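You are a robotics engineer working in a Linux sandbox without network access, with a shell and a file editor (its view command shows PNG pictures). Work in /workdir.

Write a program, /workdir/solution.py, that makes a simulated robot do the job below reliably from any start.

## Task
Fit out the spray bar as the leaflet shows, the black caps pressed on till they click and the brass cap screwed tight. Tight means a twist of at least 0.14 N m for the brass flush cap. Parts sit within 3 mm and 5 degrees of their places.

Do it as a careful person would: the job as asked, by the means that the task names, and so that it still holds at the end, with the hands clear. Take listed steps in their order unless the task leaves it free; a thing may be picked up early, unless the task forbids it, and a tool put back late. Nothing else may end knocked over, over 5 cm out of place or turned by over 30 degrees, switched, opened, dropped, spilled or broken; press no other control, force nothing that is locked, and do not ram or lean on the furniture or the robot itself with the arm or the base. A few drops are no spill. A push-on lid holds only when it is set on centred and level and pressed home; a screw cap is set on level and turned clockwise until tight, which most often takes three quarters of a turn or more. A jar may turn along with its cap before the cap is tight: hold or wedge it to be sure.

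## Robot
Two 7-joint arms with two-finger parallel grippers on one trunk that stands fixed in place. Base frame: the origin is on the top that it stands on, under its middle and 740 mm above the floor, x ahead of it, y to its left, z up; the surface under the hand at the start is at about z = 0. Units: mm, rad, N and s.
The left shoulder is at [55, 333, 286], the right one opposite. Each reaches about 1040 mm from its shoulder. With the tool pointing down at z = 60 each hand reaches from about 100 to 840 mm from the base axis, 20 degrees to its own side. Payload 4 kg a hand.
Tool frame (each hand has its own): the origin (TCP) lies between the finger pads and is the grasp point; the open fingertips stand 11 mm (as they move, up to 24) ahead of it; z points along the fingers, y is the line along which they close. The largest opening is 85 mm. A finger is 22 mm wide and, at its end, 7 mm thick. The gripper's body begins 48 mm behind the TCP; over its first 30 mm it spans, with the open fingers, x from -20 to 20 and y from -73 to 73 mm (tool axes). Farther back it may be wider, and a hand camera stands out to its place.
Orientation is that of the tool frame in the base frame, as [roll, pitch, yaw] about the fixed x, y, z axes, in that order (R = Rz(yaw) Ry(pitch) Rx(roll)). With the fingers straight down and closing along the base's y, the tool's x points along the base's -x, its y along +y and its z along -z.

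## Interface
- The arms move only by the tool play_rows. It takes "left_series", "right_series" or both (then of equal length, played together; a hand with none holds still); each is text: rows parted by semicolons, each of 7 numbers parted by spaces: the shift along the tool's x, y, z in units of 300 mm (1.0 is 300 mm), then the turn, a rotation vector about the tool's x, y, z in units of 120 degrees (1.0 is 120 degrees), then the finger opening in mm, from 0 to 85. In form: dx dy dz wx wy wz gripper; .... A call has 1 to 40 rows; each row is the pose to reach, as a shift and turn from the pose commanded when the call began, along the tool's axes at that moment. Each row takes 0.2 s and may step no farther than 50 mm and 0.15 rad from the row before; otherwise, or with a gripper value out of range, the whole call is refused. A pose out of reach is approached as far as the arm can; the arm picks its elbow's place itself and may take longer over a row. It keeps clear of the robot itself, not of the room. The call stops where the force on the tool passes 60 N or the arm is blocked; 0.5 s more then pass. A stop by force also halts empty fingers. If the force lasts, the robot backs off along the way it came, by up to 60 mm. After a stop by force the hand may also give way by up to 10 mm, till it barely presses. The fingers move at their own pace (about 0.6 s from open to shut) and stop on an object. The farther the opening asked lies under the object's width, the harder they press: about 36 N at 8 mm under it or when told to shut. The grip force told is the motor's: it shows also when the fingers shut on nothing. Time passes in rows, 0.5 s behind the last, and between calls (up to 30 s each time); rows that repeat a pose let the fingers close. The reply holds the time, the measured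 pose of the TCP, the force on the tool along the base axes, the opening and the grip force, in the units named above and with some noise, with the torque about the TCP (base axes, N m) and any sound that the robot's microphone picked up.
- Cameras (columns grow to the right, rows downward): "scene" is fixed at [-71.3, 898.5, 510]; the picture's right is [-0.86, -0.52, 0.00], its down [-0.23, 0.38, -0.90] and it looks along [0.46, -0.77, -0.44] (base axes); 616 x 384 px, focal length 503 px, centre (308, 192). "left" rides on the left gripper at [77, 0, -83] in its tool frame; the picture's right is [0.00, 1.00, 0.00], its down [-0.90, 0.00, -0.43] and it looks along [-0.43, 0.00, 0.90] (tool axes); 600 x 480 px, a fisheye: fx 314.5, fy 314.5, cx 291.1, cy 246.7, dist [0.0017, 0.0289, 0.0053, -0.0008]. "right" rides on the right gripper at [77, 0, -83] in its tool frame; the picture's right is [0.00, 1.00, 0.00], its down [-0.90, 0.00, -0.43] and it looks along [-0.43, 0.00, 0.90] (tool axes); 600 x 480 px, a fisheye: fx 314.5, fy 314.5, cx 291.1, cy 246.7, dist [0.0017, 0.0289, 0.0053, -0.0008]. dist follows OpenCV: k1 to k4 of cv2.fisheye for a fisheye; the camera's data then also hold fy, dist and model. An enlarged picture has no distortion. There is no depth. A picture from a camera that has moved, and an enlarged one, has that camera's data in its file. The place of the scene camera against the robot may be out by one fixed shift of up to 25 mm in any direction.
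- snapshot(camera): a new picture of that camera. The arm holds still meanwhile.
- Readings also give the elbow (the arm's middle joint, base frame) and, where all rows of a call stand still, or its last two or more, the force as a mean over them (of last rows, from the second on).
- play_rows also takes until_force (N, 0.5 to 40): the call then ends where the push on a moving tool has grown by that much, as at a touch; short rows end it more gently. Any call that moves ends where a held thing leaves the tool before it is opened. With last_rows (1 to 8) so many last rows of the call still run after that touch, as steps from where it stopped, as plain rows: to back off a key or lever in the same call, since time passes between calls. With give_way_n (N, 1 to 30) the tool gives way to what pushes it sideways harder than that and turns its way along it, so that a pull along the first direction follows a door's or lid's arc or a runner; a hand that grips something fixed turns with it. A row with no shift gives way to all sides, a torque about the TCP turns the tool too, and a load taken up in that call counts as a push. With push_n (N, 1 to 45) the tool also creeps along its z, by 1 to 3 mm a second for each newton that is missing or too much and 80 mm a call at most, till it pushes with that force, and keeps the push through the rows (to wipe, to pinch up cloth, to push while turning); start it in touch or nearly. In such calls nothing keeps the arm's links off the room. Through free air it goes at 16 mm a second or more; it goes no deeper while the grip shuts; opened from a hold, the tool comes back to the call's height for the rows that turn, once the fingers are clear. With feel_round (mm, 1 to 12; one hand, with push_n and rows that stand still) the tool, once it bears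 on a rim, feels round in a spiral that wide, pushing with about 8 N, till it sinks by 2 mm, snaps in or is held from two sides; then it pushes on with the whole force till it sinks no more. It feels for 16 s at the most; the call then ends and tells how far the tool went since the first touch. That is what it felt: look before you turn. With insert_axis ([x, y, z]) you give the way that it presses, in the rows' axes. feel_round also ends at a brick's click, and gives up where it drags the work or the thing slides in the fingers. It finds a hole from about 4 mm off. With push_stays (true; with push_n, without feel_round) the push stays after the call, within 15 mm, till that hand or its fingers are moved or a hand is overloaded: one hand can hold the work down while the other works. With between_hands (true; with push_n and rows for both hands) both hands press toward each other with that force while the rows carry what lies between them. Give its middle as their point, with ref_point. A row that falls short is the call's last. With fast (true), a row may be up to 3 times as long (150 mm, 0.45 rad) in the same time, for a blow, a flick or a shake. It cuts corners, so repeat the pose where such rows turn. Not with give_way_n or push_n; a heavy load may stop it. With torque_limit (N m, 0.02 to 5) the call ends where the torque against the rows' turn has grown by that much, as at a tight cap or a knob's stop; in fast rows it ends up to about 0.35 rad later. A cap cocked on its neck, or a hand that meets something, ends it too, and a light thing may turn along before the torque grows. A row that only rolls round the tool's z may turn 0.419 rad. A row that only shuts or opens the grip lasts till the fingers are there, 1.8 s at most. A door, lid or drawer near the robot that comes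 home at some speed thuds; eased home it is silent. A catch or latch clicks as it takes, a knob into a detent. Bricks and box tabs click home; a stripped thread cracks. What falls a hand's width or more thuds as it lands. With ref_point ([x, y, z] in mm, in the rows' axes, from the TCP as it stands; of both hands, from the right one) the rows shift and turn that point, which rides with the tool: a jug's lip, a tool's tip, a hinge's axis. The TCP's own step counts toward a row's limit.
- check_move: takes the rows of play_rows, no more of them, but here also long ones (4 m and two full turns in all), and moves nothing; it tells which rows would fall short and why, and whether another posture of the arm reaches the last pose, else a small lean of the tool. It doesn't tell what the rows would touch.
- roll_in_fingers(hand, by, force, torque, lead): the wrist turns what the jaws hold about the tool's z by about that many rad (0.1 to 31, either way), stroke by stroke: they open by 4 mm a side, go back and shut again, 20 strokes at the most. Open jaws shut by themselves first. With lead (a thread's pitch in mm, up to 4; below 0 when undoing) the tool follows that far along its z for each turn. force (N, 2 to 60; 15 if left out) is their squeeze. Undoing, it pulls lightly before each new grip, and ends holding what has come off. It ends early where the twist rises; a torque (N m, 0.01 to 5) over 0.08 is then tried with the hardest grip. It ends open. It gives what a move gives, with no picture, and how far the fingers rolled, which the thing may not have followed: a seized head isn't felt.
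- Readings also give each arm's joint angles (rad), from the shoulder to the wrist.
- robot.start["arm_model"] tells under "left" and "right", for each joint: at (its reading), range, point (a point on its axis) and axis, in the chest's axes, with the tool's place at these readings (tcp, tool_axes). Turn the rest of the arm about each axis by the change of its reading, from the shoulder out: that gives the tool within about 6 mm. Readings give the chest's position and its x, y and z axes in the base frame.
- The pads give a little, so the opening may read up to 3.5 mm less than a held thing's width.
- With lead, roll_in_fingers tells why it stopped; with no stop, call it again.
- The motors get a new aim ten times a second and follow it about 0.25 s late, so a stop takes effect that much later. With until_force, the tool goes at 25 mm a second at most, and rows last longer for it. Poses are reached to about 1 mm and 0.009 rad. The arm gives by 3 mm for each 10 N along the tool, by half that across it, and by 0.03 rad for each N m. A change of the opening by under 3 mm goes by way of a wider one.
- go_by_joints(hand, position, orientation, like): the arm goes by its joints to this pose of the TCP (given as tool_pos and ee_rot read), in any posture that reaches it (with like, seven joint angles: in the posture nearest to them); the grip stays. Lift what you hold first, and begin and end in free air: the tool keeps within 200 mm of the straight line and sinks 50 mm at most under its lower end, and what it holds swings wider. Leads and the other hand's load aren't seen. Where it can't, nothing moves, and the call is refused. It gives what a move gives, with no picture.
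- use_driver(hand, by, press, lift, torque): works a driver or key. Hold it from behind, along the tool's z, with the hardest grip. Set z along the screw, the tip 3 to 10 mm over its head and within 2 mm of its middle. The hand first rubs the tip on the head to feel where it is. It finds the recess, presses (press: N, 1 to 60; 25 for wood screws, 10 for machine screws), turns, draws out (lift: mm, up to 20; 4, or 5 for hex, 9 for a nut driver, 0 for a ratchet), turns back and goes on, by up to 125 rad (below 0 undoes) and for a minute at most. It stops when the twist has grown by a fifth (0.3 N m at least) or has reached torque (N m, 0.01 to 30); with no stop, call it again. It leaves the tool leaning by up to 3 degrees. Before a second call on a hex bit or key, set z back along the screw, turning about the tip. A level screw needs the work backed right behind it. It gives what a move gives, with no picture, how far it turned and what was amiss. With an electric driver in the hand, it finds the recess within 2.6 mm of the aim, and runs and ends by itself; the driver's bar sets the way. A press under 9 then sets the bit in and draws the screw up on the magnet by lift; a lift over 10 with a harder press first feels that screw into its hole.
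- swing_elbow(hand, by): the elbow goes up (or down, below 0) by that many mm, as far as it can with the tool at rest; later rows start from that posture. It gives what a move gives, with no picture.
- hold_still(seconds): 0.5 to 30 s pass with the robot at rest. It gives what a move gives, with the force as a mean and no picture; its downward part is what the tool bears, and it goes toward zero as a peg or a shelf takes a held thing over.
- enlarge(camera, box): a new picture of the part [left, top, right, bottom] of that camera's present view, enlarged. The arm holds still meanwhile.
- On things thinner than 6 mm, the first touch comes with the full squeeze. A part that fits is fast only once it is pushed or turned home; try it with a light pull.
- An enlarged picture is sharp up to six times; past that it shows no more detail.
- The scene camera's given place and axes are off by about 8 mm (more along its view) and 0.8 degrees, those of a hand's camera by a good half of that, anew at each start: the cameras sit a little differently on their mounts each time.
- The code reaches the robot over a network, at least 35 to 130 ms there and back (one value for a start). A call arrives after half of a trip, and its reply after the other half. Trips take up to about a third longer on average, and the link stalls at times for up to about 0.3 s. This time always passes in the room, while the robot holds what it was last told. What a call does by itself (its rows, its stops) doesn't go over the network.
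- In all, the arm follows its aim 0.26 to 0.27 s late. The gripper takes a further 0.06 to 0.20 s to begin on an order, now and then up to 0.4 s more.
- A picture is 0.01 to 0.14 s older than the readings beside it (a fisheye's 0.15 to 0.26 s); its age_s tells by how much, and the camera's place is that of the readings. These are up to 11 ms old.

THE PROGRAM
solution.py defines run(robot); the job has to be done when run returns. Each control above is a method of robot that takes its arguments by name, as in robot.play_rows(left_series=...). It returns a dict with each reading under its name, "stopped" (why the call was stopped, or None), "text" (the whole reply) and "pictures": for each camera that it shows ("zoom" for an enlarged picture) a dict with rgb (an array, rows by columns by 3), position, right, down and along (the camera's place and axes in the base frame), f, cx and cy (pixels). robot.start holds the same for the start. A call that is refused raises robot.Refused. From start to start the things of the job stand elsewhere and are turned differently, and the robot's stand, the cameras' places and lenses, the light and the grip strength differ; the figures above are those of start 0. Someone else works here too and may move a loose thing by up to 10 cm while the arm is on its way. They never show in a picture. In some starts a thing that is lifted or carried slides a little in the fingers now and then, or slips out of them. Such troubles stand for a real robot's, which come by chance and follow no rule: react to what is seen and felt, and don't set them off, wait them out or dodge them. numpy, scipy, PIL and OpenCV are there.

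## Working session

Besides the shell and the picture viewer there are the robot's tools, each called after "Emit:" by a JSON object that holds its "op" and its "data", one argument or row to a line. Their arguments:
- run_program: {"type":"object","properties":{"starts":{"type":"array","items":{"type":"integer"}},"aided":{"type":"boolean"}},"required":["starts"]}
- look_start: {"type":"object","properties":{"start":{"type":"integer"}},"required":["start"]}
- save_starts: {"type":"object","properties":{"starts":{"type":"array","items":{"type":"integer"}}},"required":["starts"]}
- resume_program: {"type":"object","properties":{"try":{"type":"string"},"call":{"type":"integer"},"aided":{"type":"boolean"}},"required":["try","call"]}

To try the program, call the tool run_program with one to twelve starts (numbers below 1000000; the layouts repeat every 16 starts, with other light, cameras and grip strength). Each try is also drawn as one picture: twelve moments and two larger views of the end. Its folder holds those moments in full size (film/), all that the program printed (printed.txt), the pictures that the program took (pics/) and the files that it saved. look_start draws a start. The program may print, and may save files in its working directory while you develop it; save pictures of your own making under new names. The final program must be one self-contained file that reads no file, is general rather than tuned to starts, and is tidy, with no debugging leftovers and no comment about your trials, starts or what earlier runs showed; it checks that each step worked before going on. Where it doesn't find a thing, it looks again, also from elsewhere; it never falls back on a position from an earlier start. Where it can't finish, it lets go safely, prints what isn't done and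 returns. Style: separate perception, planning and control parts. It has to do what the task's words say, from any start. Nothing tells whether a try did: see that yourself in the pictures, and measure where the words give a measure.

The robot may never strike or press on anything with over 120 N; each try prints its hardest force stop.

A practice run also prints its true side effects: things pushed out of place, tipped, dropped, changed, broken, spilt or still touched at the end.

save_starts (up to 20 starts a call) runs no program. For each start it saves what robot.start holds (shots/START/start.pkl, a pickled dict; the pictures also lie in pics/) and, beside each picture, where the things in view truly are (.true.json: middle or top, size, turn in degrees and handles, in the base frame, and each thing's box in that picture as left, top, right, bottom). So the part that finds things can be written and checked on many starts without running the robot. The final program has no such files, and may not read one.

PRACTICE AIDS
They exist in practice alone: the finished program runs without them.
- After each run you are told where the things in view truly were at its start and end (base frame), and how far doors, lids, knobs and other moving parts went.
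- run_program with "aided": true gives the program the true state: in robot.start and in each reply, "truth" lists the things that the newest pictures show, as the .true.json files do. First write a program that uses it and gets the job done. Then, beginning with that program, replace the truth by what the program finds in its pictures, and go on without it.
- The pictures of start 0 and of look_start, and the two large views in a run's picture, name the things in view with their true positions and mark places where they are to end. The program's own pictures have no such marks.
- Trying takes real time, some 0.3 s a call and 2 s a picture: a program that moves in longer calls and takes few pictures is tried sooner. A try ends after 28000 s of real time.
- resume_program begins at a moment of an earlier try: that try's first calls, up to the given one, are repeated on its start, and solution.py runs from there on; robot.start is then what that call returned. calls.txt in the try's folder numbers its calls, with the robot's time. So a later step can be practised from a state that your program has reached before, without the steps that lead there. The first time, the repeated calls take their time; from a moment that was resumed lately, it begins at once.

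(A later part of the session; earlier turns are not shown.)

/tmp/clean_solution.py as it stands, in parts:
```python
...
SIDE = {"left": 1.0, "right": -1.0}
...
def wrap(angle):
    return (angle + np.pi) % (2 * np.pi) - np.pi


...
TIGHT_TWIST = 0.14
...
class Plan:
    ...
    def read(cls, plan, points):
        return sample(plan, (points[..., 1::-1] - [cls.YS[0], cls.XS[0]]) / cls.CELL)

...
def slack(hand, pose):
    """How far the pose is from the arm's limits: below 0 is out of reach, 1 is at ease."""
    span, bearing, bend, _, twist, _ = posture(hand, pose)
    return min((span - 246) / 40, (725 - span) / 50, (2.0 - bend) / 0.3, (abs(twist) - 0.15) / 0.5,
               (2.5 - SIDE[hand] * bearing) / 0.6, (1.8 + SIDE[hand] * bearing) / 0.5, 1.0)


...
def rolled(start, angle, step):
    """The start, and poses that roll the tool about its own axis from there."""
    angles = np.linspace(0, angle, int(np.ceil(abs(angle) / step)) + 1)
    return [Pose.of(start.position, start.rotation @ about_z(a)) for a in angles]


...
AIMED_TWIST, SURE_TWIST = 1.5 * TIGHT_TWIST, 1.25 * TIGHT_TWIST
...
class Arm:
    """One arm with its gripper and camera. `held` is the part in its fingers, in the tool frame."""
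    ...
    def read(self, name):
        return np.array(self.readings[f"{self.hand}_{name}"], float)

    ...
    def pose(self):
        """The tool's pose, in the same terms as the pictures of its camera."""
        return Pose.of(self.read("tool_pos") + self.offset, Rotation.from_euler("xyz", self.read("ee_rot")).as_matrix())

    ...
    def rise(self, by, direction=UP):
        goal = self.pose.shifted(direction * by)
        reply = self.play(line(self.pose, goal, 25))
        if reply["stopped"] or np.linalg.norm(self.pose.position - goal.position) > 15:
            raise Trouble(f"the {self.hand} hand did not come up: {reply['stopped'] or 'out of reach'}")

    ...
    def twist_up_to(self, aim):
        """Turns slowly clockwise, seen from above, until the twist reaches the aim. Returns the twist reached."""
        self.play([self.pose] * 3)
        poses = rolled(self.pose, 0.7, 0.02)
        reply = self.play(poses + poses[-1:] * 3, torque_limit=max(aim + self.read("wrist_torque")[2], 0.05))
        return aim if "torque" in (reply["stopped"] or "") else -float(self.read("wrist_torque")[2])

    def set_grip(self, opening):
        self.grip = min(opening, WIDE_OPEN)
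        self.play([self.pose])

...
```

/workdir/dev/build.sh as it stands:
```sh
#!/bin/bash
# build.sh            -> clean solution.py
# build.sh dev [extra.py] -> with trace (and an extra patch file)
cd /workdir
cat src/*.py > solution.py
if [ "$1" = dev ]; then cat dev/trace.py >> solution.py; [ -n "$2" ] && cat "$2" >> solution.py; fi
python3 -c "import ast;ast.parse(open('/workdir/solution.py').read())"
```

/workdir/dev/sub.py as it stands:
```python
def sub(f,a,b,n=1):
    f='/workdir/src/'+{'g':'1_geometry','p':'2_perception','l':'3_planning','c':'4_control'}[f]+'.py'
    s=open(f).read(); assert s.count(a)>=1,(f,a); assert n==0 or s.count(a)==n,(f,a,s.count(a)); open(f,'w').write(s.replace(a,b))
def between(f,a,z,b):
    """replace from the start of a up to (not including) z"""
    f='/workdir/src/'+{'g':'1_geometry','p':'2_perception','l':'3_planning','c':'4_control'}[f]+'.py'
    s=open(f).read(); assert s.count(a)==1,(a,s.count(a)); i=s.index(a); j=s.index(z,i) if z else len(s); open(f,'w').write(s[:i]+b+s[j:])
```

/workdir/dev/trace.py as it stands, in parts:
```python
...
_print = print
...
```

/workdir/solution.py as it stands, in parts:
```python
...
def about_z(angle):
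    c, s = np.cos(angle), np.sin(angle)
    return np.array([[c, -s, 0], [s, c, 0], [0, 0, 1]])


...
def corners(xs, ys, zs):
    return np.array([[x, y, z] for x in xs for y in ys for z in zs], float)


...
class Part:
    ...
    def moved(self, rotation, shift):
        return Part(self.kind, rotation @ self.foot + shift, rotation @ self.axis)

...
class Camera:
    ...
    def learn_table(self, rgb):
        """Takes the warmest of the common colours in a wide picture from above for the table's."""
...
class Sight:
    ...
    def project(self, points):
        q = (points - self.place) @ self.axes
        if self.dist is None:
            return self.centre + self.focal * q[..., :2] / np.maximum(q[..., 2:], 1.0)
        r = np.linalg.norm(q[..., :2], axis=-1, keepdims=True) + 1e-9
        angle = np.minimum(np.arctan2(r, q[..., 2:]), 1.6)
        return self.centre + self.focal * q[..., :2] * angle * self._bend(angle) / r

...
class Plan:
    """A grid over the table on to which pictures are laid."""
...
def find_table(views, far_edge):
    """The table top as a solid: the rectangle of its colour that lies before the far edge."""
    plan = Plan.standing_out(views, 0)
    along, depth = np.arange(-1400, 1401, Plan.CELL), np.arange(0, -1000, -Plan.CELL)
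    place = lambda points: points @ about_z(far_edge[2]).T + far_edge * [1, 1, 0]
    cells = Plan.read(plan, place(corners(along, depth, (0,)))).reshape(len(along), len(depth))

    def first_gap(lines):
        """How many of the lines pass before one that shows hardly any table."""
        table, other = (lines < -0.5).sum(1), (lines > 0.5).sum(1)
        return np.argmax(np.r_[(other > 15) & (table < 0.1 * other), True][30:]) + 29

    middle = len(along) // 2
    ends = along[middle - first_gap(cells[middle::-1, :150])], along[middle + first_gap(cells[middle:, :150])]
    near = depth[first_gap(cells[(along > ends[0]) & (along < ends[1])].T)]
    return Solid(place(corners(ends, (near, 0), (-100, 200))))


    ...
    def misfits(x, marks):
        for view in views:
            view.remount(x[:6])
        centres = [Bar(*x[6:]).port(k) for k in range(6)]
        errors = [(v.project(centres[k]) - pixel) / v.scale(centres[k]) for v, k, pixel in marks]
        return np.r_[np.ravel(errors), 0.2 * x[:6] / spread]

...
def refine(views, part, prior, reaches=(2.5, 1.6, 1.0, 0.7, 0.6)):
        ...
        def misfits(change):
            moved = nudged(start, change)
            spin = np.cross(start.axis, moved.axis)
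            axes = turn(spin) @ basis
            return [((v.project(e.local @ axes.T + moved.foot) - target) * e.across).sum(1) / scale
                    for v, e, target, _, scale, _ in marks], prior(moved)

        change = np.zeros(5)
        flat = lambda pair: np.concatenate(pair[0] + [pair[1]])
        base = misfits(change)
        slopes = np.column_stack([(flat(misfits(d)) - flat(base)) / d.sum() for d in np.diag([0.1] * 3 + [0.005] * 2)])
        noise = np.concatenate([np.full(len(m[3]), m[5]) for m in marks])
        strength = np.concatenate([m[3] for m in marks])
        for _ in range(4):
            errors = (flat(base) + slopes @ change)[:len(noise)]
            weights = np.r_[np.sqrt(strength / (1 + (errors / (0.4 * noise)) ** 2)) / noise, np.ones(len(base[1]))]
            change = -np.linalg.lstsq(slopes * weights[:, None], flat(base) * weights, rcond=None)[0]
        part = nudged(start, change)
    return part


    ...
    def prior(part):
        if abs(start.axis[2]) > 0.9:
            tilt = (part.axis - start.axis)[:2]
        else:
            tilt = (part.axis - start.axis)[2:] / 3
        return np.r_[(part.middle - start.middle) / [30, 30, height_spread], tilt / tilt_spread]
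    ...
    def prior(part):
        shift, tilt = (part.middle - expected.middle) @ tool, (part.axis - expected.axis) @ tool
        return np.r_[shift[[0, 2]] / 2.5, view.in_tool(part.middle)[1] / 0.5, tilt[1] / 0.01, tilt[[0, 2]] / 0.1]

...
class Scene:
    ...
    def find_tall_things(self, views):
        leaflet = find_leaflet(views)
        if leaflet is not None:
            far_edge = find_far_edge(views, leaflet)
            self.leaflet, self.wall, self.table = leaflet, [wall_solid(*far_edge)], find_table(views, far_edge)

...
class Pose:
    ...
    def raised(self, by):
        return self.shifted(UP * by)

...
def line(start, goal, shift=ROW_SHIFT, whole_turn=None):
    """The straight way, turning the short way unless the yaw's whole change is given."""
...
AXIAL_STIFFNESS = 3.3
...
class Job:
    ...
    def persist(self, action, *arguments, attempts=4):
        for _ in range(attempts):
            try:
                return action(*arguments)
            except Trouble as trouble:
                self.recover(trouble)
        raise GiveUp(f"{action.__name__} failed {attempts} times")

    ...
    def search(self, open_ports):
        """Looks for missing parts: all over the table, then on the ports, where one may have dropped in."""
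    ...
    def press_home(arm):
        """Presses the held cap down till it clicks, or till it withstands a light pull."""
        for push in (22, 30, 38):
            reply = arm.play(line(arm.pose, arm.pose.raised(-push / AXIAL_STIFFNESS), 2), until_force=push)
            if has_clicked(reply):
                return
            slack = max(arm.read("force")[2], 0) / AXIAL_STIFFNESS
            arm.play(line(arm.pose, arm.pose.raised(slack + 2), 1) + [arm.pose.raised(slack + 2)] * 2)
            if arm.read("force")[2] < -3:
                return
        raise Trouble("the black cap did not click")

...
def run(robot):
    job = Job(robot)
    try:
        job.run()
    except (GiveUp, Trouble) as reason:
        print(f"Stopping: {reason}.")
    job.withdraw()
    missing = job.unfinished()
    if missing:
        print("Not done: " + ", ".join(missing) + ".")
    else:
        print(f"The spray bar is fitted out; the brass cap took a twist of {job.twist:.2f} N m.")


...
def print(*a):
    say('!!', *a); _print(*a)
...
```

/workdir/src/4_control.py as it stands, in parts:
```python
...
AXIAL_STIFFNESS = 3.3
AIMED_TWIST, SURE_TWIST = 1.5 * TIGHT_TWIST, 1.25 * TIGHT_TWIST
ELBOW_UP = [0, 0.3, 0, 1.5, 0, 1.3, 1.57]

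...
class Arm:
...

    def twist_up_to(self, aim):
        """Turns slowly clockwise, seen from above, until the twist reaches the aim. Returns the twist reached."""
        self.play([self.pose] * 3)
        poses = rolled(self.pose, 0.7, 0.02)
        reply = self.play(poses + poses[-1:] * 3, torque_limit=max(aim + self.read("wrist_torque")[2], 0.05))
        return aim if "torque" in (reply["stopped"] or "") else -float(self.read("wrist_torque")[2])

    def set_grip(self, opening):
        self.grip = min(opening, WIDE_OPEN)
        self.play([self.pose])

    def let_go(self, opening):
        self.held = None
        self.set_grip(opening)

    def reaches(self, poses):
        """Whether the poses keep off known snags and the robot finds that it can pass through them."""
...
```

Emit:
{"op": "resume_program", "data": {
  "try": "025_start308",
  "call": 484
}}

```text
start 308: the program ran to its end; ended at 648 s after 29 calls; force stops 0; side effects: none; picture: runs/026_start308/film.png
truly, at the start (base frame, mm): nozzle strainer middle [309.0, 405.0, 15.0], turned -131.0 degrees; red nozzle tip middle [263.0, -217.0, 13.0], turned 54.0 degrees; nozzle strainer middle [136.0, 264.0, 15.0], turned 5.0 degrees; blue nozzle tip middle [524.0, -310.0, 13.0], turned 50.0 degrees; nozzle strainer middle [355.0, 7.0, 15.0], turned 78.0 degrees; yellow nozzle tip middle [414.0, 143.0, 13.0], turned -162.0 degrees; nozzle strainer middle [152.0, 180.0, 15.0], turned -15.0 degrees; blue nozzle tip middle [218.0, -240.0, 13.0], turned 32.0 degrees; nozzle strainer middle [312.0, 323.0, 15.0], turned 104.0 degrees; red nozzle tip middle [427.0, 27.0, 13.0], turned -23.0 degrees; quick cap middle [281.0, 238.0, 13.0], turned -12.0 degrees; quick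 cap middle [382.0, 549.0, 13.0], turned 154.0 degrees; quick cap middle [364.0, 126.0, 13.0], turned -109.0 degrees; quick cap middle [146.0, 27.0, 13.0], turned 2.0 degrees; quick cap middle [318.0, -361.0, 13.0], turned 86.0 degrees; brass flush cap middle [281.0, -287.0, 11.0], turned -17.0 degrees
truly, at the end (base frame, mm): nozzle strainer middle [265.0, -39.0, 59.0], turned -130.0 degrees; red nozzle tip middle [265.0, 145.0, 79.0], turned -102.0 degrees; nozzle strainer middle [265.0, 100.0, 59.0], turned -13.0 degrees; blue nozzle tip middle [265.0, 100.0, 79.0], turned 48.0 degrees; nozzle strainer middle [265.0, 8.0, 59.0], turned 77.0 degrees; yellow nozzle tip middle [265.0, 54.0, 79.0], turned -150.0 degrees; nozzle strainer middle [265.0, 145.0, 59.0], turned -19.0 degrees; blue nozzle tip middle [265.0, 7.0, 79.0], turned 121.0 degrees; nozzle strainer middle [265.0, 54.0, 59.0], turned 72.0 degrees; red nozzle tip middle [265.0, -39.0, 79.0], turned -24.0 degrees; quick cap middle [265.0, 99.0, 67.0], turned 48.0 degrees; quick cap middle [265.0, 53.0, 67.0], turned 154.0 degrees; quick cap middle [265.0, 145.0, 67.0], turned -109.0 degrees; quick cap middle [265.0, 7.0, 67.0], turned 46.0 degrees; quick cap middle [265.0, -39.0, 67.0], turned 131.0 degrees; brass flush cap middle [265.0, -85.0, 65.0], turned 43.0 degrees
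t: 609.2
left_tool_pos: [370.1, 443.6, 379.7]
left_ee_rot: [-3.138, 0.002, -1.569]
left_force: [0.7, 0.0, 0.0]
left_wrist_torque: [0.0, 0.01, -0.04]
left_grip_width: 39.1
left_grip_force: 0.0
left_joint angles: [-0.258, 0.033, 0.099, 1.592, -0.002, 1.513, 1.927]
left_elbow: [71.2, 339.0, 704.8]
right_tool_pos: [264.9, -84.7, 84.4]
right_ee_rot: [-3.14, -0.007, 2.243]
right_force: [-1.2, -0.3, -0.3]
right_wrist_torque: [0.0, 0.04, -0.01]
right_grip_width: 26.6
right_grip_force: 39.9
right_joint angles: [0.014, 0.988, -1.419, 2.203, 1.147, 1.124, 0.168]
right_elbow: [405.9, -336.8, 523.7]
right joints allow a turn about the tool's z of: [5.76, -3.142]
chest position: [-0.1, -0.1, 285.8]
chest 
start yaw 128.5 q7 0.168 Tz -0.01 grip 39.9  stopped in row 11 (right hand)
still yaw 128.5 q7 0.168 Tz -0.03 grip 39.7  
0 yaw 128.3 q7 0.164 Tz 0.18 grip 40.4  
1 yaw 127.6 q7 0.154 Tz 0.19 grip 40.0  
2 yaw 126.9 q7 0.143 Tz 0.2 grip 39.7  
3 yaw 126.2 q7 0.133 Tz 0.17 grip 40.0  
  still yaw 126.2 q7 0.133 Tz 0.18 grip 40.1  
4 yaw 125.5 q7 0.12 Tz 0.2 grip 39.9  
5 yaw 124.9 q7 0.11 Tz 0.21 grip 39.5  
6 yaw 124.3 q7 0.101 Tz 0.21 grip 39.8  
7 yaw 123.6 q7 0.091 Tz 0.22 grip 39.2  
  still yaw 123.6 q7 0.089 Tz 0.12 grip 40.0  
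8 yaw 122.9 q7 0.079 Tz 0.2 grip 40.2  
9 yaw 122.3 q7 0.068 Tz 0.19 grip 39.9  
10 yaw 121.3 q7 0.056 Tz 0.18 grip 39.8  
11 yaw 120.7 q7 0.047 Tz 0.23 grip 39.7  
  still yaw 120.6 q7 0.047 Tz 0.18 grip 39.4  
12 yaw 120.0 q7 0.037 Tz 0.2 grip 39.6  
13 yaw 119.4 q7 0.028 Tz 0.22 grip 40.1  
14 yaw 118.7 q7 0.017 Tz 0.19 grip 40.3  
15 yaw 118.1 q7 0.009 Tz 0.25 grip 39.8  
  still yaw 118.1 q7 0.009 Tz 0.22 grip 39.6
```

```bash
cd /workdir; cat > dev/x_twist.py <<'E'

def run(robot):
    st = robot.start
    hand = min(SIDE, key=lambda h: st[h + '_tool_pos'][2])
    def rows(angles, grip, **kw):
        return robot.play_rows(**{hand + '_series': '; '.join('0 0 0 0 0 %.6f %g' % (a / 120, grip) for a in angles)}, **kw)
    def sweep(tag, step, count, grip=0):
        out = []
        for k in range(count):
            r = rows([step / 2, step] + [step] * 4, grip)
            out.append('%.0f:%.2f%s' % (np.degrees(r[hand + '_ee_rot'][2]), r[hand + '_wrist_torque'][2], r.get('heard') or ''))
            if r.get('heard'): break
        _print(tag, ' '.join(out), 'z', r[hand + '_tool_pos'][2], 'F', r[hand + '_force'])
        return r
    def regrip(by, grip=0):
        rows([0], 35); rows(np.linspace(0, by, 6)[1:].tolist() + [by], 35); rows([0], grip)
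    regrip(80)
    sweep('undo', -5, 16)
    regrip(80)
    sweep('undo', -5, 16)
    sweep('redo', 5, 16)
    for _ in range(4):
        regrip(-80)
        r = sweep('on', 5, 16)
        if r.get('heard'): break
    rows([0], 35)
    robot.play_rows(**{hand + '_series': '0 0 -0.1 0 0 0 36'})
E
dev/build.sh dev dev/x_twist.py
```

```text
(no output)
```

Emit:
{"op": "resume_program", "data": {
  "try": "025_start308",
  "call": 484
}}

```text
start 308: the program ran to its end; ended at 841 s after 132 calls; force stops 0; side effects: none; picture: runs/027_start308/film.png
truly, at the start (base frame, mm): nozzle strainer middle [309.0, 405.0, 15.0], turned -131.0 degrees; red nozzle tip middle [263.0, -217.0, 13.0], turned 54.0 degrees; nozzle strainer middle [136.0, 264.0, 15.0], turned 5.0 degrees; blue nozzle tip middle [524.0, -310.0, 13.0], turned 50.0 degrees; nozzle strainer middle [355.0, 7.0, 15.0], turned 78.0 degrees; yellow nozzle tip middle [414.0, 143.0, 13.0], turned -162.0 degrees; nozzle strainer middle [152.0, 180.0, 15.0], turned -15.0 degrees; blue nozzle tip middle [218.0, -240.0, 13.0], turned 32.0 degrees; nozzle strainer middle [312.0, 323.0, 15.0], turned 104.0 degrees; red nozzle tip middle [427.0, 27.0, 13.0], turned -23.0 degrees; quick cap middle [281.0, 238.0, 13.0], turned -12.0 degrees; quick cap middle [382.0, 549.0, 13.0], turned 154.0 degrees; quick cap middle [364.0, 126.0, 13.0], turned -109.0 degrees; quick cap middle [146.0, 27.0, 13.0], turned 2.0 degrees; quick cap middle [318.0, -361.0, 13.0], turned 86.0 degrees; brass flush cap middle [281.0, -287.0, 11.0], turned -17.0 degrees
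truly, at the end (base frame, mm): red nozzle tip middle [265.0, 145.0, 79.0], turned -102.0 degrees; blue nozzle tip middle [265.0, 100.0, 79.0], turned 48.0 degrees; yellow nozzle tip middle [265.0, 54.0, 79.0], turned -150.0 degrees; blue nozzle tip middle [265.0, 7.0, 79.0], turned 121.0 degrees; red nozzle tip middle [265.0, -39.0, 79.0], turned -24.0 degrees; quick cap middle [265.0, 99.0, 67.0], turned 48.0 degrees; quick cap middle [265.0, 53.0, 67.0], turned 154.0 degrees; quick cap middle [265.0, 145.0, 67.0], turned -109.0 degrees; quick cap middle [265.0, 7.0, 67.0], turned 46.0 degrees; quick cap middle [265.0, -39.0, 67.0], turned 131.0 degrees; brass flush cap middle [265.0, -85.0, 65.0], turned 42.0 degrees; nozzle holder middle [385.0, -270.0, 8.0], turned -90.0 degrees; leaflet middle [574.0, 30.0, 133.0], turned -90.0 degrees; strainer holder middle [385.0, 330.0, 12.0], turned -90.0 degrees
undo 54:-0.14 58:-0.06 63:-0.04 69:-0.04 73:0.03 78:-0.02 84:0.01 88:-0.04 94:0.01 99:0.01 104:-0.02 109:-0.02 113:-0.02 119:-0.01 124:-0.02 129:-0.06 z 85.4 F [0.7, -0.4, 3.1]
undo 54:-0.03 59:-0.03 63:0.02 68:-0.03 73:-0.01 79:0.05 83:-0.02 88:-0.01 94:-0.05 99:-0.06 103:-0.02 109:0.04 114:-0.04 119:-0.02 123:-0.04 129:0.01 z 85.1 F [-0.3, 0.3, -0.4]
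redo 124:0.02 119:0.04 114:0.03 109:0.01 104:0.00 99:0.03 94:0.01 89:0.05 84:0.04 78:0.03 74:0.00 69:0.02 64:0.04 59:0.03 54:-0.01 49:0.02 z 84.4 F [-0.5, -0.3, 0.0]
on 124:0.01 119:0.04 114:-0.04 109:-0.01 103:0.04 99:0.02 94:0.04 89:0.02 84:0.00 79:0.00 74:-0.02 69:0.04 64:0.04 59:0.13 54:0.17 49:0.20 z 84.0 F [0.5, 0.2, -4.5]
on 124:0.24 119:0.21 115:0.49 109:0.34 104:0.20 99:0.24 94:0.22 89:0.22 85:0.43 79:0.31 74:0.36 69:0.20 64:0.16 59:0.10 54:0.40 49:0.44 z 84.7 F [2.9, -0.2, -0.4]
on 124:0.07 119:0.21 114:0.48 109:0.32 104:0.28 99:0.17 94:0.22 89:0.22 84:0.43 79:0.36 74:0.31 69:0.24 64:0.15 59:0.14 54:0.44 50:0.37 z 84.7 F [2.4, -0.2, -0.1]
on 124:0.16 119:0.21 114:0.48 109:0.33 104:0.27 99:0.20 94:0.19 89:0.20 84:0.43 79:0.31 74:0.31 69:0.29 64:0.16 59:0.16 54:0.41 49:0.44 z 85.3 F [-0.4, -0.9, 0.3]
```

```bash
cd /workdir
python3 - <<'E'
import sys; sys.path.insert(0,'dev')
from sub import *
between('c','    def twist_up_to(self, aim):','    def set_grip(self, opening):','''    def twist_up_to(self, aim):
        """Turns clockwise, seen from above: slowly until the twist grows, then in small held steps
        until it reaches the aim or proves to be slack. Returns the twist measured in the last steps."""
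        self.play(rolled(self.pose, 0.7, 0.02), torque_limit=0.6 * aim)
        twists = []
        while len(twists) < 40:
            self.play(rolled(self.pose, TWISTING_STEP, TWISTING_STEP)[1:] * 3)
            twists.append(self.read("wrist_torque")[2])
            steady = np.mean(twists[-4:])
            if twists[-1] > 1.5 * aim:
                return twists[-1]
            if (len(twists) >= 4 and steady >= aim) or (len(twists) >= 8 and steady < aim / 3):
                break
        return steady

''')
sub('c','AIMED_TWIST, SURE_TWIST = 1.5 * TIGHT_TWIST, 1.25 * TIGHT_TWIST\n','AIMED_TWIST, SURE_TWIST, TWISTING_STEP = 1.45 * TIGHT_TWIST, 1.3 * TIGHT_TWIST, 0.012\n')
E
cat > dev/x_twist.py <<'E'

def run(robot):
    st = robot.start
    hand = min(SIDE, key=lambda h: st[h + '_tool_pos'][2])
    arm = Arm.__new__(Arm); arm.robot, arm.hand, arm.readings, arm.held, arm.offset, arm.grip = robot, hand, dict(st), None, np.zeros(3), 0.0
    play = arm.play
    def logged(*a, **k):
        r = play(*a, **k); seen.append('%.1f:%.2f' % (np.degrees(arm.pose.yaw), arm.read('wrist_torque')[2])); return r
    arm.play = logged; seen = []
    def regrip(by):
        arm.set_grip(35); arm.play(rolled(arm.pose, np.radians(by), 0.3)); arm.set_grip(0.0)
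    for undo in (0, 40, 60):
        if undo:
            regrip(np.degrees(wrap(arm.pose.yaw - np.radians(-50 - undo)))); arm.play(rolled(arm.pose, -np.radians(undo), 0.1))
        for again in range(2):
            regrip(np.degrees(wrap(arm.pose.yaw - np.radians(-50)))); seen.clear()
            t = arm.twist_up_to(AIMED_TWIST); _print('undo', undo, 'pass', again, '-> %.3f' % t, ' '.join(seen))
    arm.set_grip(35); arm.rise(30)
E
dev/build.sh dev dev/x_twist.py
```

```text
(no output)
```

Emit:
{"op": "resume_program", "data": {
  "try": "025_start308",
  "call": 484
}}

```text
start 308: the program ran to its end; ended at 759 s after 115 calls; force stops 0; side effects: none; picture: runs/028_start308/film.png
truly, at the start (base frame, mm): nozzle strainer middle [309.0, 405.0, 15.0], turned -131.0 degrees; red nozzle tip middle [263.0, -217.0, 13.0], turned 54.0 degrees; nozzle strainer middle [136.0, 264.0, 15.0], turned 5.0 degrees; blue nozzle tip middle [524.0, -310.0, 13.0], turned 50.0 degrees; nozzle strainer middle [355.0, 7.0, 15.0], turned 78.0 degrees; yellow nozzle tip middle [414.0, 143.0, 13.0], turned -162.0 degrees; nozzle strainer middle [152.0, 180.0, 15.0], turned -15.0 degrees; blue nozzle tip middle [218.0, -240.0, 13.0], turned 32.0 degrees; nozzle strainer middle [312.0, 323.0, 15.0], turned 104.0 degrees; red nozzle tip middle [427.0, 27.0, 13.0], turned -23.0 degrees; quick cap middle [281.0, 238.0, 13.0], turned -12.0 degrees; quick cap middle [382.0, 549.0, 13.0], turned 154.0 degrees; quick cap middle [364.0, 126.0, 13.0], turned -109.0 degrees; quick cap middle [146.0, 27.0, 13.0], turned 2.0 degrees; quick cap middle [318.0, -361.0, 13.0], turned 86.0 degrees; brass flush cap middle [281.0, -287.0, 11.0], turned -17.0 degrees
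truly, at the end (base frame, mm): red nozzle tip middle [265.0, 145.0, 79.0], turned -102.0 degrees; blue nozzle tip middle [265.0, 100.0, 79.0], turned 48.0 degrees; yellow nozzle tip middle [265.0, 54.0, 79.0], turned -150.0 degrees; blue nozzle tip middle [265.0, 7.0, 79.0], turned 121.0 degrees; red nozzle tip middle [265.0, -39.0, 79.0], turned -24.0 degrees; quick cap middle [265.0, 99.0, 67.0], turned 48.0 degrees; quick cap middle [265.0, 53.0, 67.0], turned 154.0 degrees; quick cap middle [265.0, 145.0, 67.0], turned -109.0 degrees; quick cap middle [265.0, 7.0, 67.0], turned 46.0 degrees; quick cap middle [265.0, -39.0, 67.0], turned 131.0 degrees; brass flush cap middle [265.0, -85.0, 65.0], turned 48.0 degrees; nozzle holder middle [385.0, -270.0, 8.0], turned -90.0 degrees; leaflet middle [574.0, 30.0, 133.0], turned -90.0 degrees; strainer holder middle [385.0, 330.0, 12.0], turned -90.0 degrees
undo 0 pass 0 -> 0.215 -50.7:-0.18 -50.7:-0.05 -51.0:0.20 -51.8:0.24 -52.5:0.22 -53.2:0.20
undo 0 pass 1 -> 0.220 -51.6:-0.17 -51.6:-0.06 -52.1:0.23 -52.8:0.17 -53.5:0.22 -54.1:0.26
undo 40 pass 0 -> 0.220 -75.8:-0.02 -76.1:0.09 -77.0:0.15 -77.5:0.20 -78.2:0.16 -79.0:0.09 -79.7:0.18 -80.4:0.18 -80.9:0.16 -81.6:0.14 -82.3:0.15 -83.0:0.19 -83.7:0.16 -84.4:0.19 -85.1:0.21 -85.7:0.23 -86.4:0.25
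undo 40 pass 1 -> 0.205 -51.6:-0.23 -51.8:0.18 -52.5:0.23 -53.1:0.17 -53.8:0.17 -54.4:0.21 -55.0:0.23 -55.6:0.21
undo 60 pass 0 -> 0.213 -89.9:0.10 -90.3:0.06 -91.5:0.08 -91.9:0.07 -92.5:0.08 -93.4:0.08 -93.8:0.06 -94.7:0.05 -95.3:0.11 -95.8:0.09 -96.7:0.07 -97.2:0.07 -98.2:0.10 -98.7:0.15 -99.5:0.10 -100.0:0.12 -100.7:0.16 -101.6:0.15 -102.0:0.13 -102.8:0.13 -103.7:0.13 -104.3:0.11 -105.1:0.12 -105.5:0.09 -106.4:0.09 -106.7:0.15 -107.4:0.19 -108.2:0.09 -109.1:0.16 -109.9:0.18 -110.3:0.16 -111.1:0.18 -111.7:0.18 -112.5:0.18 -113.2:0.16 -113.9:0.18 -114.5:0.18 -115.2:0.23 -115.9:0.20 -116.5:0.20 -117.2:0.22
undo 60 pass 1 -> 0.210 -51.1:-0.14 -51.1:-0.01 -51.6:0.10 -52.6:0.09 -53.1:0.13 -53.9:0.18 -54.3:0.21 -54.9:0.21 -55.6:0.24
```

```bash
cd /workdir && python3 - <<'E'
import sys; sys.path.insert(0,'dev')
from sub import *
between('c','    def twist_up_to(self, aim):','    def set_grip(self, opening):','''    def twist_up_to(self, aim):
        """Turns clockwise, seen from above: slowly until the twist grows, then in small held steps until
        it reaches the aim or proves to be slack. Returns the most twist that was measured for sure."""
        self.play(rolled(self.pose, 0.7, 0.02), torque_limit=aim / 2)
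        twists, borne = [], 0.0
        for count in range(50):
            self.play(rolled(self.pose, TWISTING_STEP, TWISTING_STEP)[1:] * 3)
            twists.append(self.read("wrist_torque")[2])
            borne = max(borne, sum(twists[-4:]) / 4, twists[-1] - 3 * TORQUE_NOISE)
            if borne >= aim or (count >= 8 and borne < aim / 4):
                break
        return borne

''')
sub('c','AIMED_TWIST, SURE_TWIST, TWISTING_STEP = 1.45 * TIGHT_TWIST, 1.3 * TIGHT_TWIST, 0.012\n','AIMED_TWIST, SURE_TWIST = 1.75 * TIGHT_TWIST, 1.3 * TIGHT_TWIST\nTWISTING_STEP, TORQUE_NOISE = 0.012, 0.025\n')
E
sed -i 's/for undo in (0, 40, 60):/for undo in (0, 40):/; s/for again in range(2):/for again in range(2 - (undo > 0)):/' dev/x_twist.py; dev/build.sh dev dev/x_twist.py
```

```text
(no output)
```

Emit:
{"op": "resume_program", "data": {
  "try": "025_start308",
  "call": 484
}}

```text
start 308: the program ran to its end; ended at 715 s after 85 calls; force stops 0; side effects: none; picture: runs/029_start308/film.png
truly, at the start (base frame, mm): nozzle strainer middle [309.0, 405.0, 15.0], turned -131.0 degrees; red nozzle tip middle [263.0, -217.0, 13.0], turned 54.0 degrees; nozzle strainer middle [136.0, 264.0, 15.0], turned 5.0 degrees; blue nozzle tip middle [524.0, -310.0, 13.0], turned 50.0 degrees; nozzle strainer middle [355.0, 7.0, 15.0], turned 78.0 degrees; yellow nozzle tip middle [414.0, 143.0, 13.0], turned -162.0 degrees; nozzle strainer middle [152.0, 180.0, 15.0], turned -15.0 degrees; blue nozzle tip middle [218.0, -240.0, 13.0], turned 32.0 degrees; nozzle strainer middle [312.0, 323.0, 15.0], turned 104.0 degrees; red nozzle tip middle [427.0, 27.0, 13.0], turned -23.0 degrees; quick cap middle [281.0, 238.0, 13.0], turned -12.0 degrees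; quick cap middle [382.0, 549.0, 13.0], turned 154.0 degrees; quick cap middle [364.0, 126.0, 13.0], turned -109.0 degrees; quick cap middle [146.0, 27.0, 13.0], turned 2.0 degrees; quick cap middle [318.0, -361.0, 13.0], turned 86.0 degrees; brass flush cap middle [281.0, -287.0, 11.0], turned -17.0 degrees
truly, at the end (base frame, mm): red nozzle tip middle [265.0, 145.0, 79.0], turned -102.0 degrees; blue nozzle tip middle [265.0, 100.0, 79.0], turned 48.0 degrees; yellow nozzle tip middle [265.0, 54.0, 79.0], turned -150.0 degrees; blue nozzle tip middle [265.0, 7.0, 79.0], turned 121.0 degrees; red nozzle tip middle [265.0, -39.0, 79.0], turned -24.0 degrees; quick cap middle [265.0, 99.0, 67.0], turned 48.0 degrees; quick cap middle [265.0, 53.0, 67.0], turned 154.0 degrees; quick cap middle [265.0, 145.0, 67.0], turned -109.0 degrees; quick cap middle [265.0, 7.0, 67.0], turned 46.0 degrees; quick cap middle [265.0, -39.0, 67.0], turned 131.0 degrees; brass flush cap middle [265.0, -85.0, 65.0], turned 42.0 degrees; nozzle holder middle [385.0, -270.0, 8.0], turned -90.0 degrees; leaflet middle [574.0, 30.0, 133.0], turned -90.0 degrees; strainer holder middle [385.0, 330.0, 12.0], turned -90.0 degrees
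undo 0 pass 0 -> 0.258 -50.7:-0.18 -50.7:-0.05 -51.0:0.20 -51.8:0.24 -52.5:0.22 -53.2:0.20 -53.8:0.22 -54.5:0.21 -55.1:0.23 -55.8:0.17 -56.7:0.20 -57.4:0.23 -58.0:0.23 -58.6:0.21 -59.2:0.19 -60.2:0.23 -60.8:0.17 -61.4:0.24 -61.9:0.31 -62.5:0.31
undo 0 pass 1 -> 0.277 -51.6:-0.28 -51.6:0.00 -52.3:0.21 -53.0:0.17 -53.7:0.16 -54.4:0.12 -55.0:0.15 -55.8:0.15 -56.6:0.12 -57.0:0.13 -58.0:0.12 -58.5:0.08 -59.3:0.10 -59.7:0.19 -60.4:0.27 -61.0:0.22 -61.5:0.27 -62.2:0.35
undo 40 pass 0 -> 0.255 -72.2:-0.08 -72.5:0.11 -73.3:0.15 -74.1:0.11 -74.5:0.14 -75.2:0.16 -76.0:0.13 -76.8:0.13 -77.2:0.18 -77.9:0.15 -78.7:0.16 -79.4:0.15 -80.1:0.17 -80.8:0.22 -81.5:0.17 -82.1:0.22 -82.8:0.18 -83.5:0.14 -84.1:0.19 -84.8:0.21 -85.4:0.21 -86.1:0.19 -86.7:0.19 -87.3:0.20 -88.0:0.24 -88.9:0.23 -89.6:0.21 -90.2:0.22 -90.8:0.25 -91.5:0.22 -92.1:0.23 -92.9:0.32
```

```bash
cd /workdir && python3 - <<'E'
import sys; sys.path.insert(0,'dev')
from sub import *
sub('c','    except (GiveUp, Trouble) as reason:','    except (GiveUp, Trouble, robot.Refused) as reason:')
sub('c','''            except Trouble as trouble:
                print(f"While withdrawing: {trouble}")''','''            except (Trouble, self.robot.Refused) as trouble:
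                print(f"While withdrawing: {trouble}")''')
sub('c','''            slack = max(arm.read("force")[2], 0) / AXIAL_STIFFNESS
            arm.play(line(arm.pose, arm.pose.raised(slack + 2), 1) + [arm.pose.raised(slack + 2)] * 2)
''','''            pulled = arm.pose.raised(max(arm.read("force")[2], 0) / AXIAL_STIFFNESS + 2)
            arm.play(line(arm.pose, pulled, 1) + [pulled] * 2)
''')
sub('p','''    place = lambda points: points @ about_z(far_edge[2]).T + far_edge * [1, 1, 0]
    cells = Plan.read(plan, place(corners(along, depth, (0,)))).reshape(len(along), len(depth))

''','''
    def place(points):
        return points @ about_z(far_edge[2]).T + far_edge * [1, 1, 0]

''')
sub('p','''    middle = len(along) // 2
''','''    cells = Plan.read(plan, place(corners(along, depth, (0,)))).reshape(len(along), len(depth))
    middle = len(along) // 2
''')
sub('p','''            return [((v.project(e.local @ axes.T + moved.foot) - target) * e.across).sum(1) / scale
                    for v, e, target, _, scale, _ in marks], prior(moved)

        change = np.zeros(5)
        flat = lambda pair: np.concatenate(pair[0] + [pair[1]])
        base = misfits(change)
        slopes = np.column_stack([(flat(misfits(d)) - flat(base)) / d.sum() for d in np.diag([0.1] * 3 + [0.005] * 2)])
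''','''            return np.concatenate([((v.project(e.local @ axes.T + moved.foot) - target) * e.across).sum(1) / scale
                                   for v, e, target, _, scale, _ in marks] + [prior(moved)])

        change = np.zeros(5)
        base = misfits(change)
        slopes = np.column_stack([(misfits(d) - base) / d.sum() for d in np.diag([0.1] * 3 + [0.005] * 2)])
''')
sub('p','''            errors = (flat(base) + slopes @ change)[:len(noise)]
            weights = np.r_[np.sqrt(strength / (1 + (errors / (0.4 * noise)) ** 2)) / noise, np.ones(len(base[1]))]
            change = -np.linalg.lstsq(slopes * weights[:, None], flat(base) * weights, rcond=None)[0]
''','''            errors, weights = (base + slopes @ change)[:len(noise)], np.ones(len(base))
            weights[:len(noise)] = np.sqrt(strength / (1 + (errors / (0.4 * noise)) ** 2)) / noise
            change = -np.linalg.lstsq(slopes * weights[:, None], base * weights, rcond=None)[0]
''')
E
dev/build.sh && python3 - <<'E'
import ast,re,collections
s=open('/workdir/solution.py').read(); t=ast.parse(s)
loads=collections.Counter()
for n in ast.walk(t):
    if isinstance(n,ast.Name) and isinstance(n.ctx,ast.Load): loads[n.id]+=1
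    if isinstance(n,ast.Attribute) and isinstance(n.ctx,ast.Load): loads[n.attr]+=1
defs=set()
for n in ast.walk(t):
    if isinstance(n,(ast.FunctionDef,ast.ClassDef)): defs.add(n.name)
    if isinstance(n,ast.Name) and isinstance(n.ctx,ast.Store): defs.add(n.id)
    if isinstance(n,ast.Attribute) and isinstance(n.ctx,ast.Store): defs.add(n.attr)
    if isinstance(n,ast.alias): defs.add((n.asname or n.name).split('.')[0])
print('unused:',sorted(d for d in defs if not loads[d] and not d.startswith('__')))
for f in ast.walk(t):
    if isinstance(f,ast.FunctionDef):
        used={n.id for n in ast.walk(f) if isinstance(n,ast.Name) and isinstance(n.ctx,ast.Load)}
        st={n.id for n in ast.walk(f) if isinstance(n,ast.Name) and isinstance(n.ctx,ast.Store)}|{a.arg for a in f.args.args}
        u=st-used-{'_','self','cls'}
        if u: print(f.name,u)
print('long:',[(i+1,len(l)) for i,l in enumerate(s.split('\n')) if len(l)>120])
print([l for l in s.split('\n') if re.search(r'open\(|pickle|truth|TODO|debug|trial|\brun \d|start \d',l)])
E
for r in runs/02[45]_*; do echo -n "$(grep -c "snap" <(grep heard $r/log.txt)) "; done; echo
cd dev && python3 - <<'E'
# the tidied perception must give the same fits as the tested version
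import importlib.util,pickle,cv2,numpy as np,glob,json
def load(src,name):
    m={}; exec(compile(src,name,'exec'),m); return m
old=load(''.join(open(f).read() for f in sorted(glob.glob('/tmp/src_025/*.py'))),'old'); new=load(open('/workdir/solution.py').read(),'new')
st=pickle.load(open('/workdir/shots/5/start.pkl','rb'))
out=[]
for m in (old,new):
    V=[]
    for h in ('left','right'):
        c=m['Camera'](st['pictures'][h]); c.learn_table(st['pictures'][h]['rgb']); V.append(m['View'](st['pictures'][h],c,85))
    sc=m['Scene'](); sc.find_tall_things(V)
    f=m['fit_resting_part'](V[1],'black cap',np.array([388,53,13.]))
    out.append(np.r_[sc.table.vertices.ravel(),f.part.foot,f.part.axis,f.quality])
print('max difference',np.abs(out[0]-out[1]).max(),out[1][-7:].round(2))
E
```

```text
unused: ['_']
long: [(562, 124), (568, 123), (671, 125), (994, 124), (1082, 122), (1548, 121), (1759, 122), (2386, 125), (2460, 123)]
['        trials = tints[::len(tints) // 150]', '        shares = (np.linalg.norm(tints - trials[:, None], axis=2) < 0.04).mean(1)', '        tint = trials[np.argmax(trials.sum(1) + 10 * np.minimum(shares, 0.12))]']
5 5 5 5 5 4 5 5 5 5 5 5 5 5 5 5 5 5 5 5 
max difference 0.0 [382.9   55.68  -0.57  -0.    -0.     1.     0.91]
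```

```bash
cd /workdir; ls; cat dev/build.sh; wc -l src/*.py solution.py; awk 'length > 120 {print FILENAME": "FNR": "length": "$0}' src/*.py; grep -n "trials" src/*.py
```

```text
dev
pics
runs
shots
solution.py
src
start0
view
#!/bin/bash
# build.sh            -> clean solution.py
# build.sh dev [extra.py] -> with trace (and an extra patch file)
cd /workdir
cat src/*.py > solution.py
if [ "$1" = dev ]; then cat dev/trace.py >> solution.py; [ -n "$2" ] && cat "$2" >> solution.py; fi
python3 -c "import ast;ast.parse(open('/workdir/solution.py').read())"
   271 src/1_geometry.py
   890 src/2_perception.py
   624 src/3_planning.py
   724 src/4_control.py
  2509 solution.py
  5018 total
src/2_perception.py: 291: 124:         beyond, before = (Plan.read(plan, strip * [1, side, 0] @ about_z(pose[2]).T + pose * [1, 1, 0]) for side in (1, -1))
src/2_perception.py: 297: 123:     best = max((behind(depth, skew) for depth in range(180, 330, 3) for skew in np.arange(-0.2, 0.2, 0.008)), key=contrast)
src/2_perception.py: 400: 125:     first, last = ([port_likeness(view, bar, port) for view in views if ports_in_view(view, bar, [port])] for port in (0, 5))
src/2_perception.py: 723: 124:     return Part(expected.kind, fit.part.middle - axis * expected.shape.length / 2, axis), unit(fit.part.middle - view.place)
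src/2_perception.py: 811: 122:         return [0.0] + [z for solid, z in tops if solid.distance(np.array([[*part.middle[:2], solid.low[2] + 3]]))[0] < 3]
src/3_planning.py: 387: 121:     """Yields the like for pinches across the corners of a lying part, which serve only to get it out of a tight spot."""
src/3_planning.py: 598: 122:         options = [Pose([x + forward, side * (y + shift), 340], side * (np.pi / 2 + turned)) for forward in (0, 50, -100)]
src/4_control.py: 601: 125:             return arm.play(line(arm.pose, start, 3) + line(start, start.raised(seat.rest - 2 - height()), 3), until_force=9)
src/4_control.py: 675: 123:                 way = self.find_way(arm, start.raised(40), [start] + line(start, Pose(start.position, start.yaw - STROKE)))
src/2_perception.py:53:        trials = tints[::len(tints) // 150]
src/2_perception.py:54:        shares = (np.linalg.norm(tints - trials[:, None], axis=2) < 0.04).mean(1)
src/2_perception.py:55:        tint = trials[np.argmax(trials.sum(1) + 10 * np.minimum(shares, 0.12))]
```

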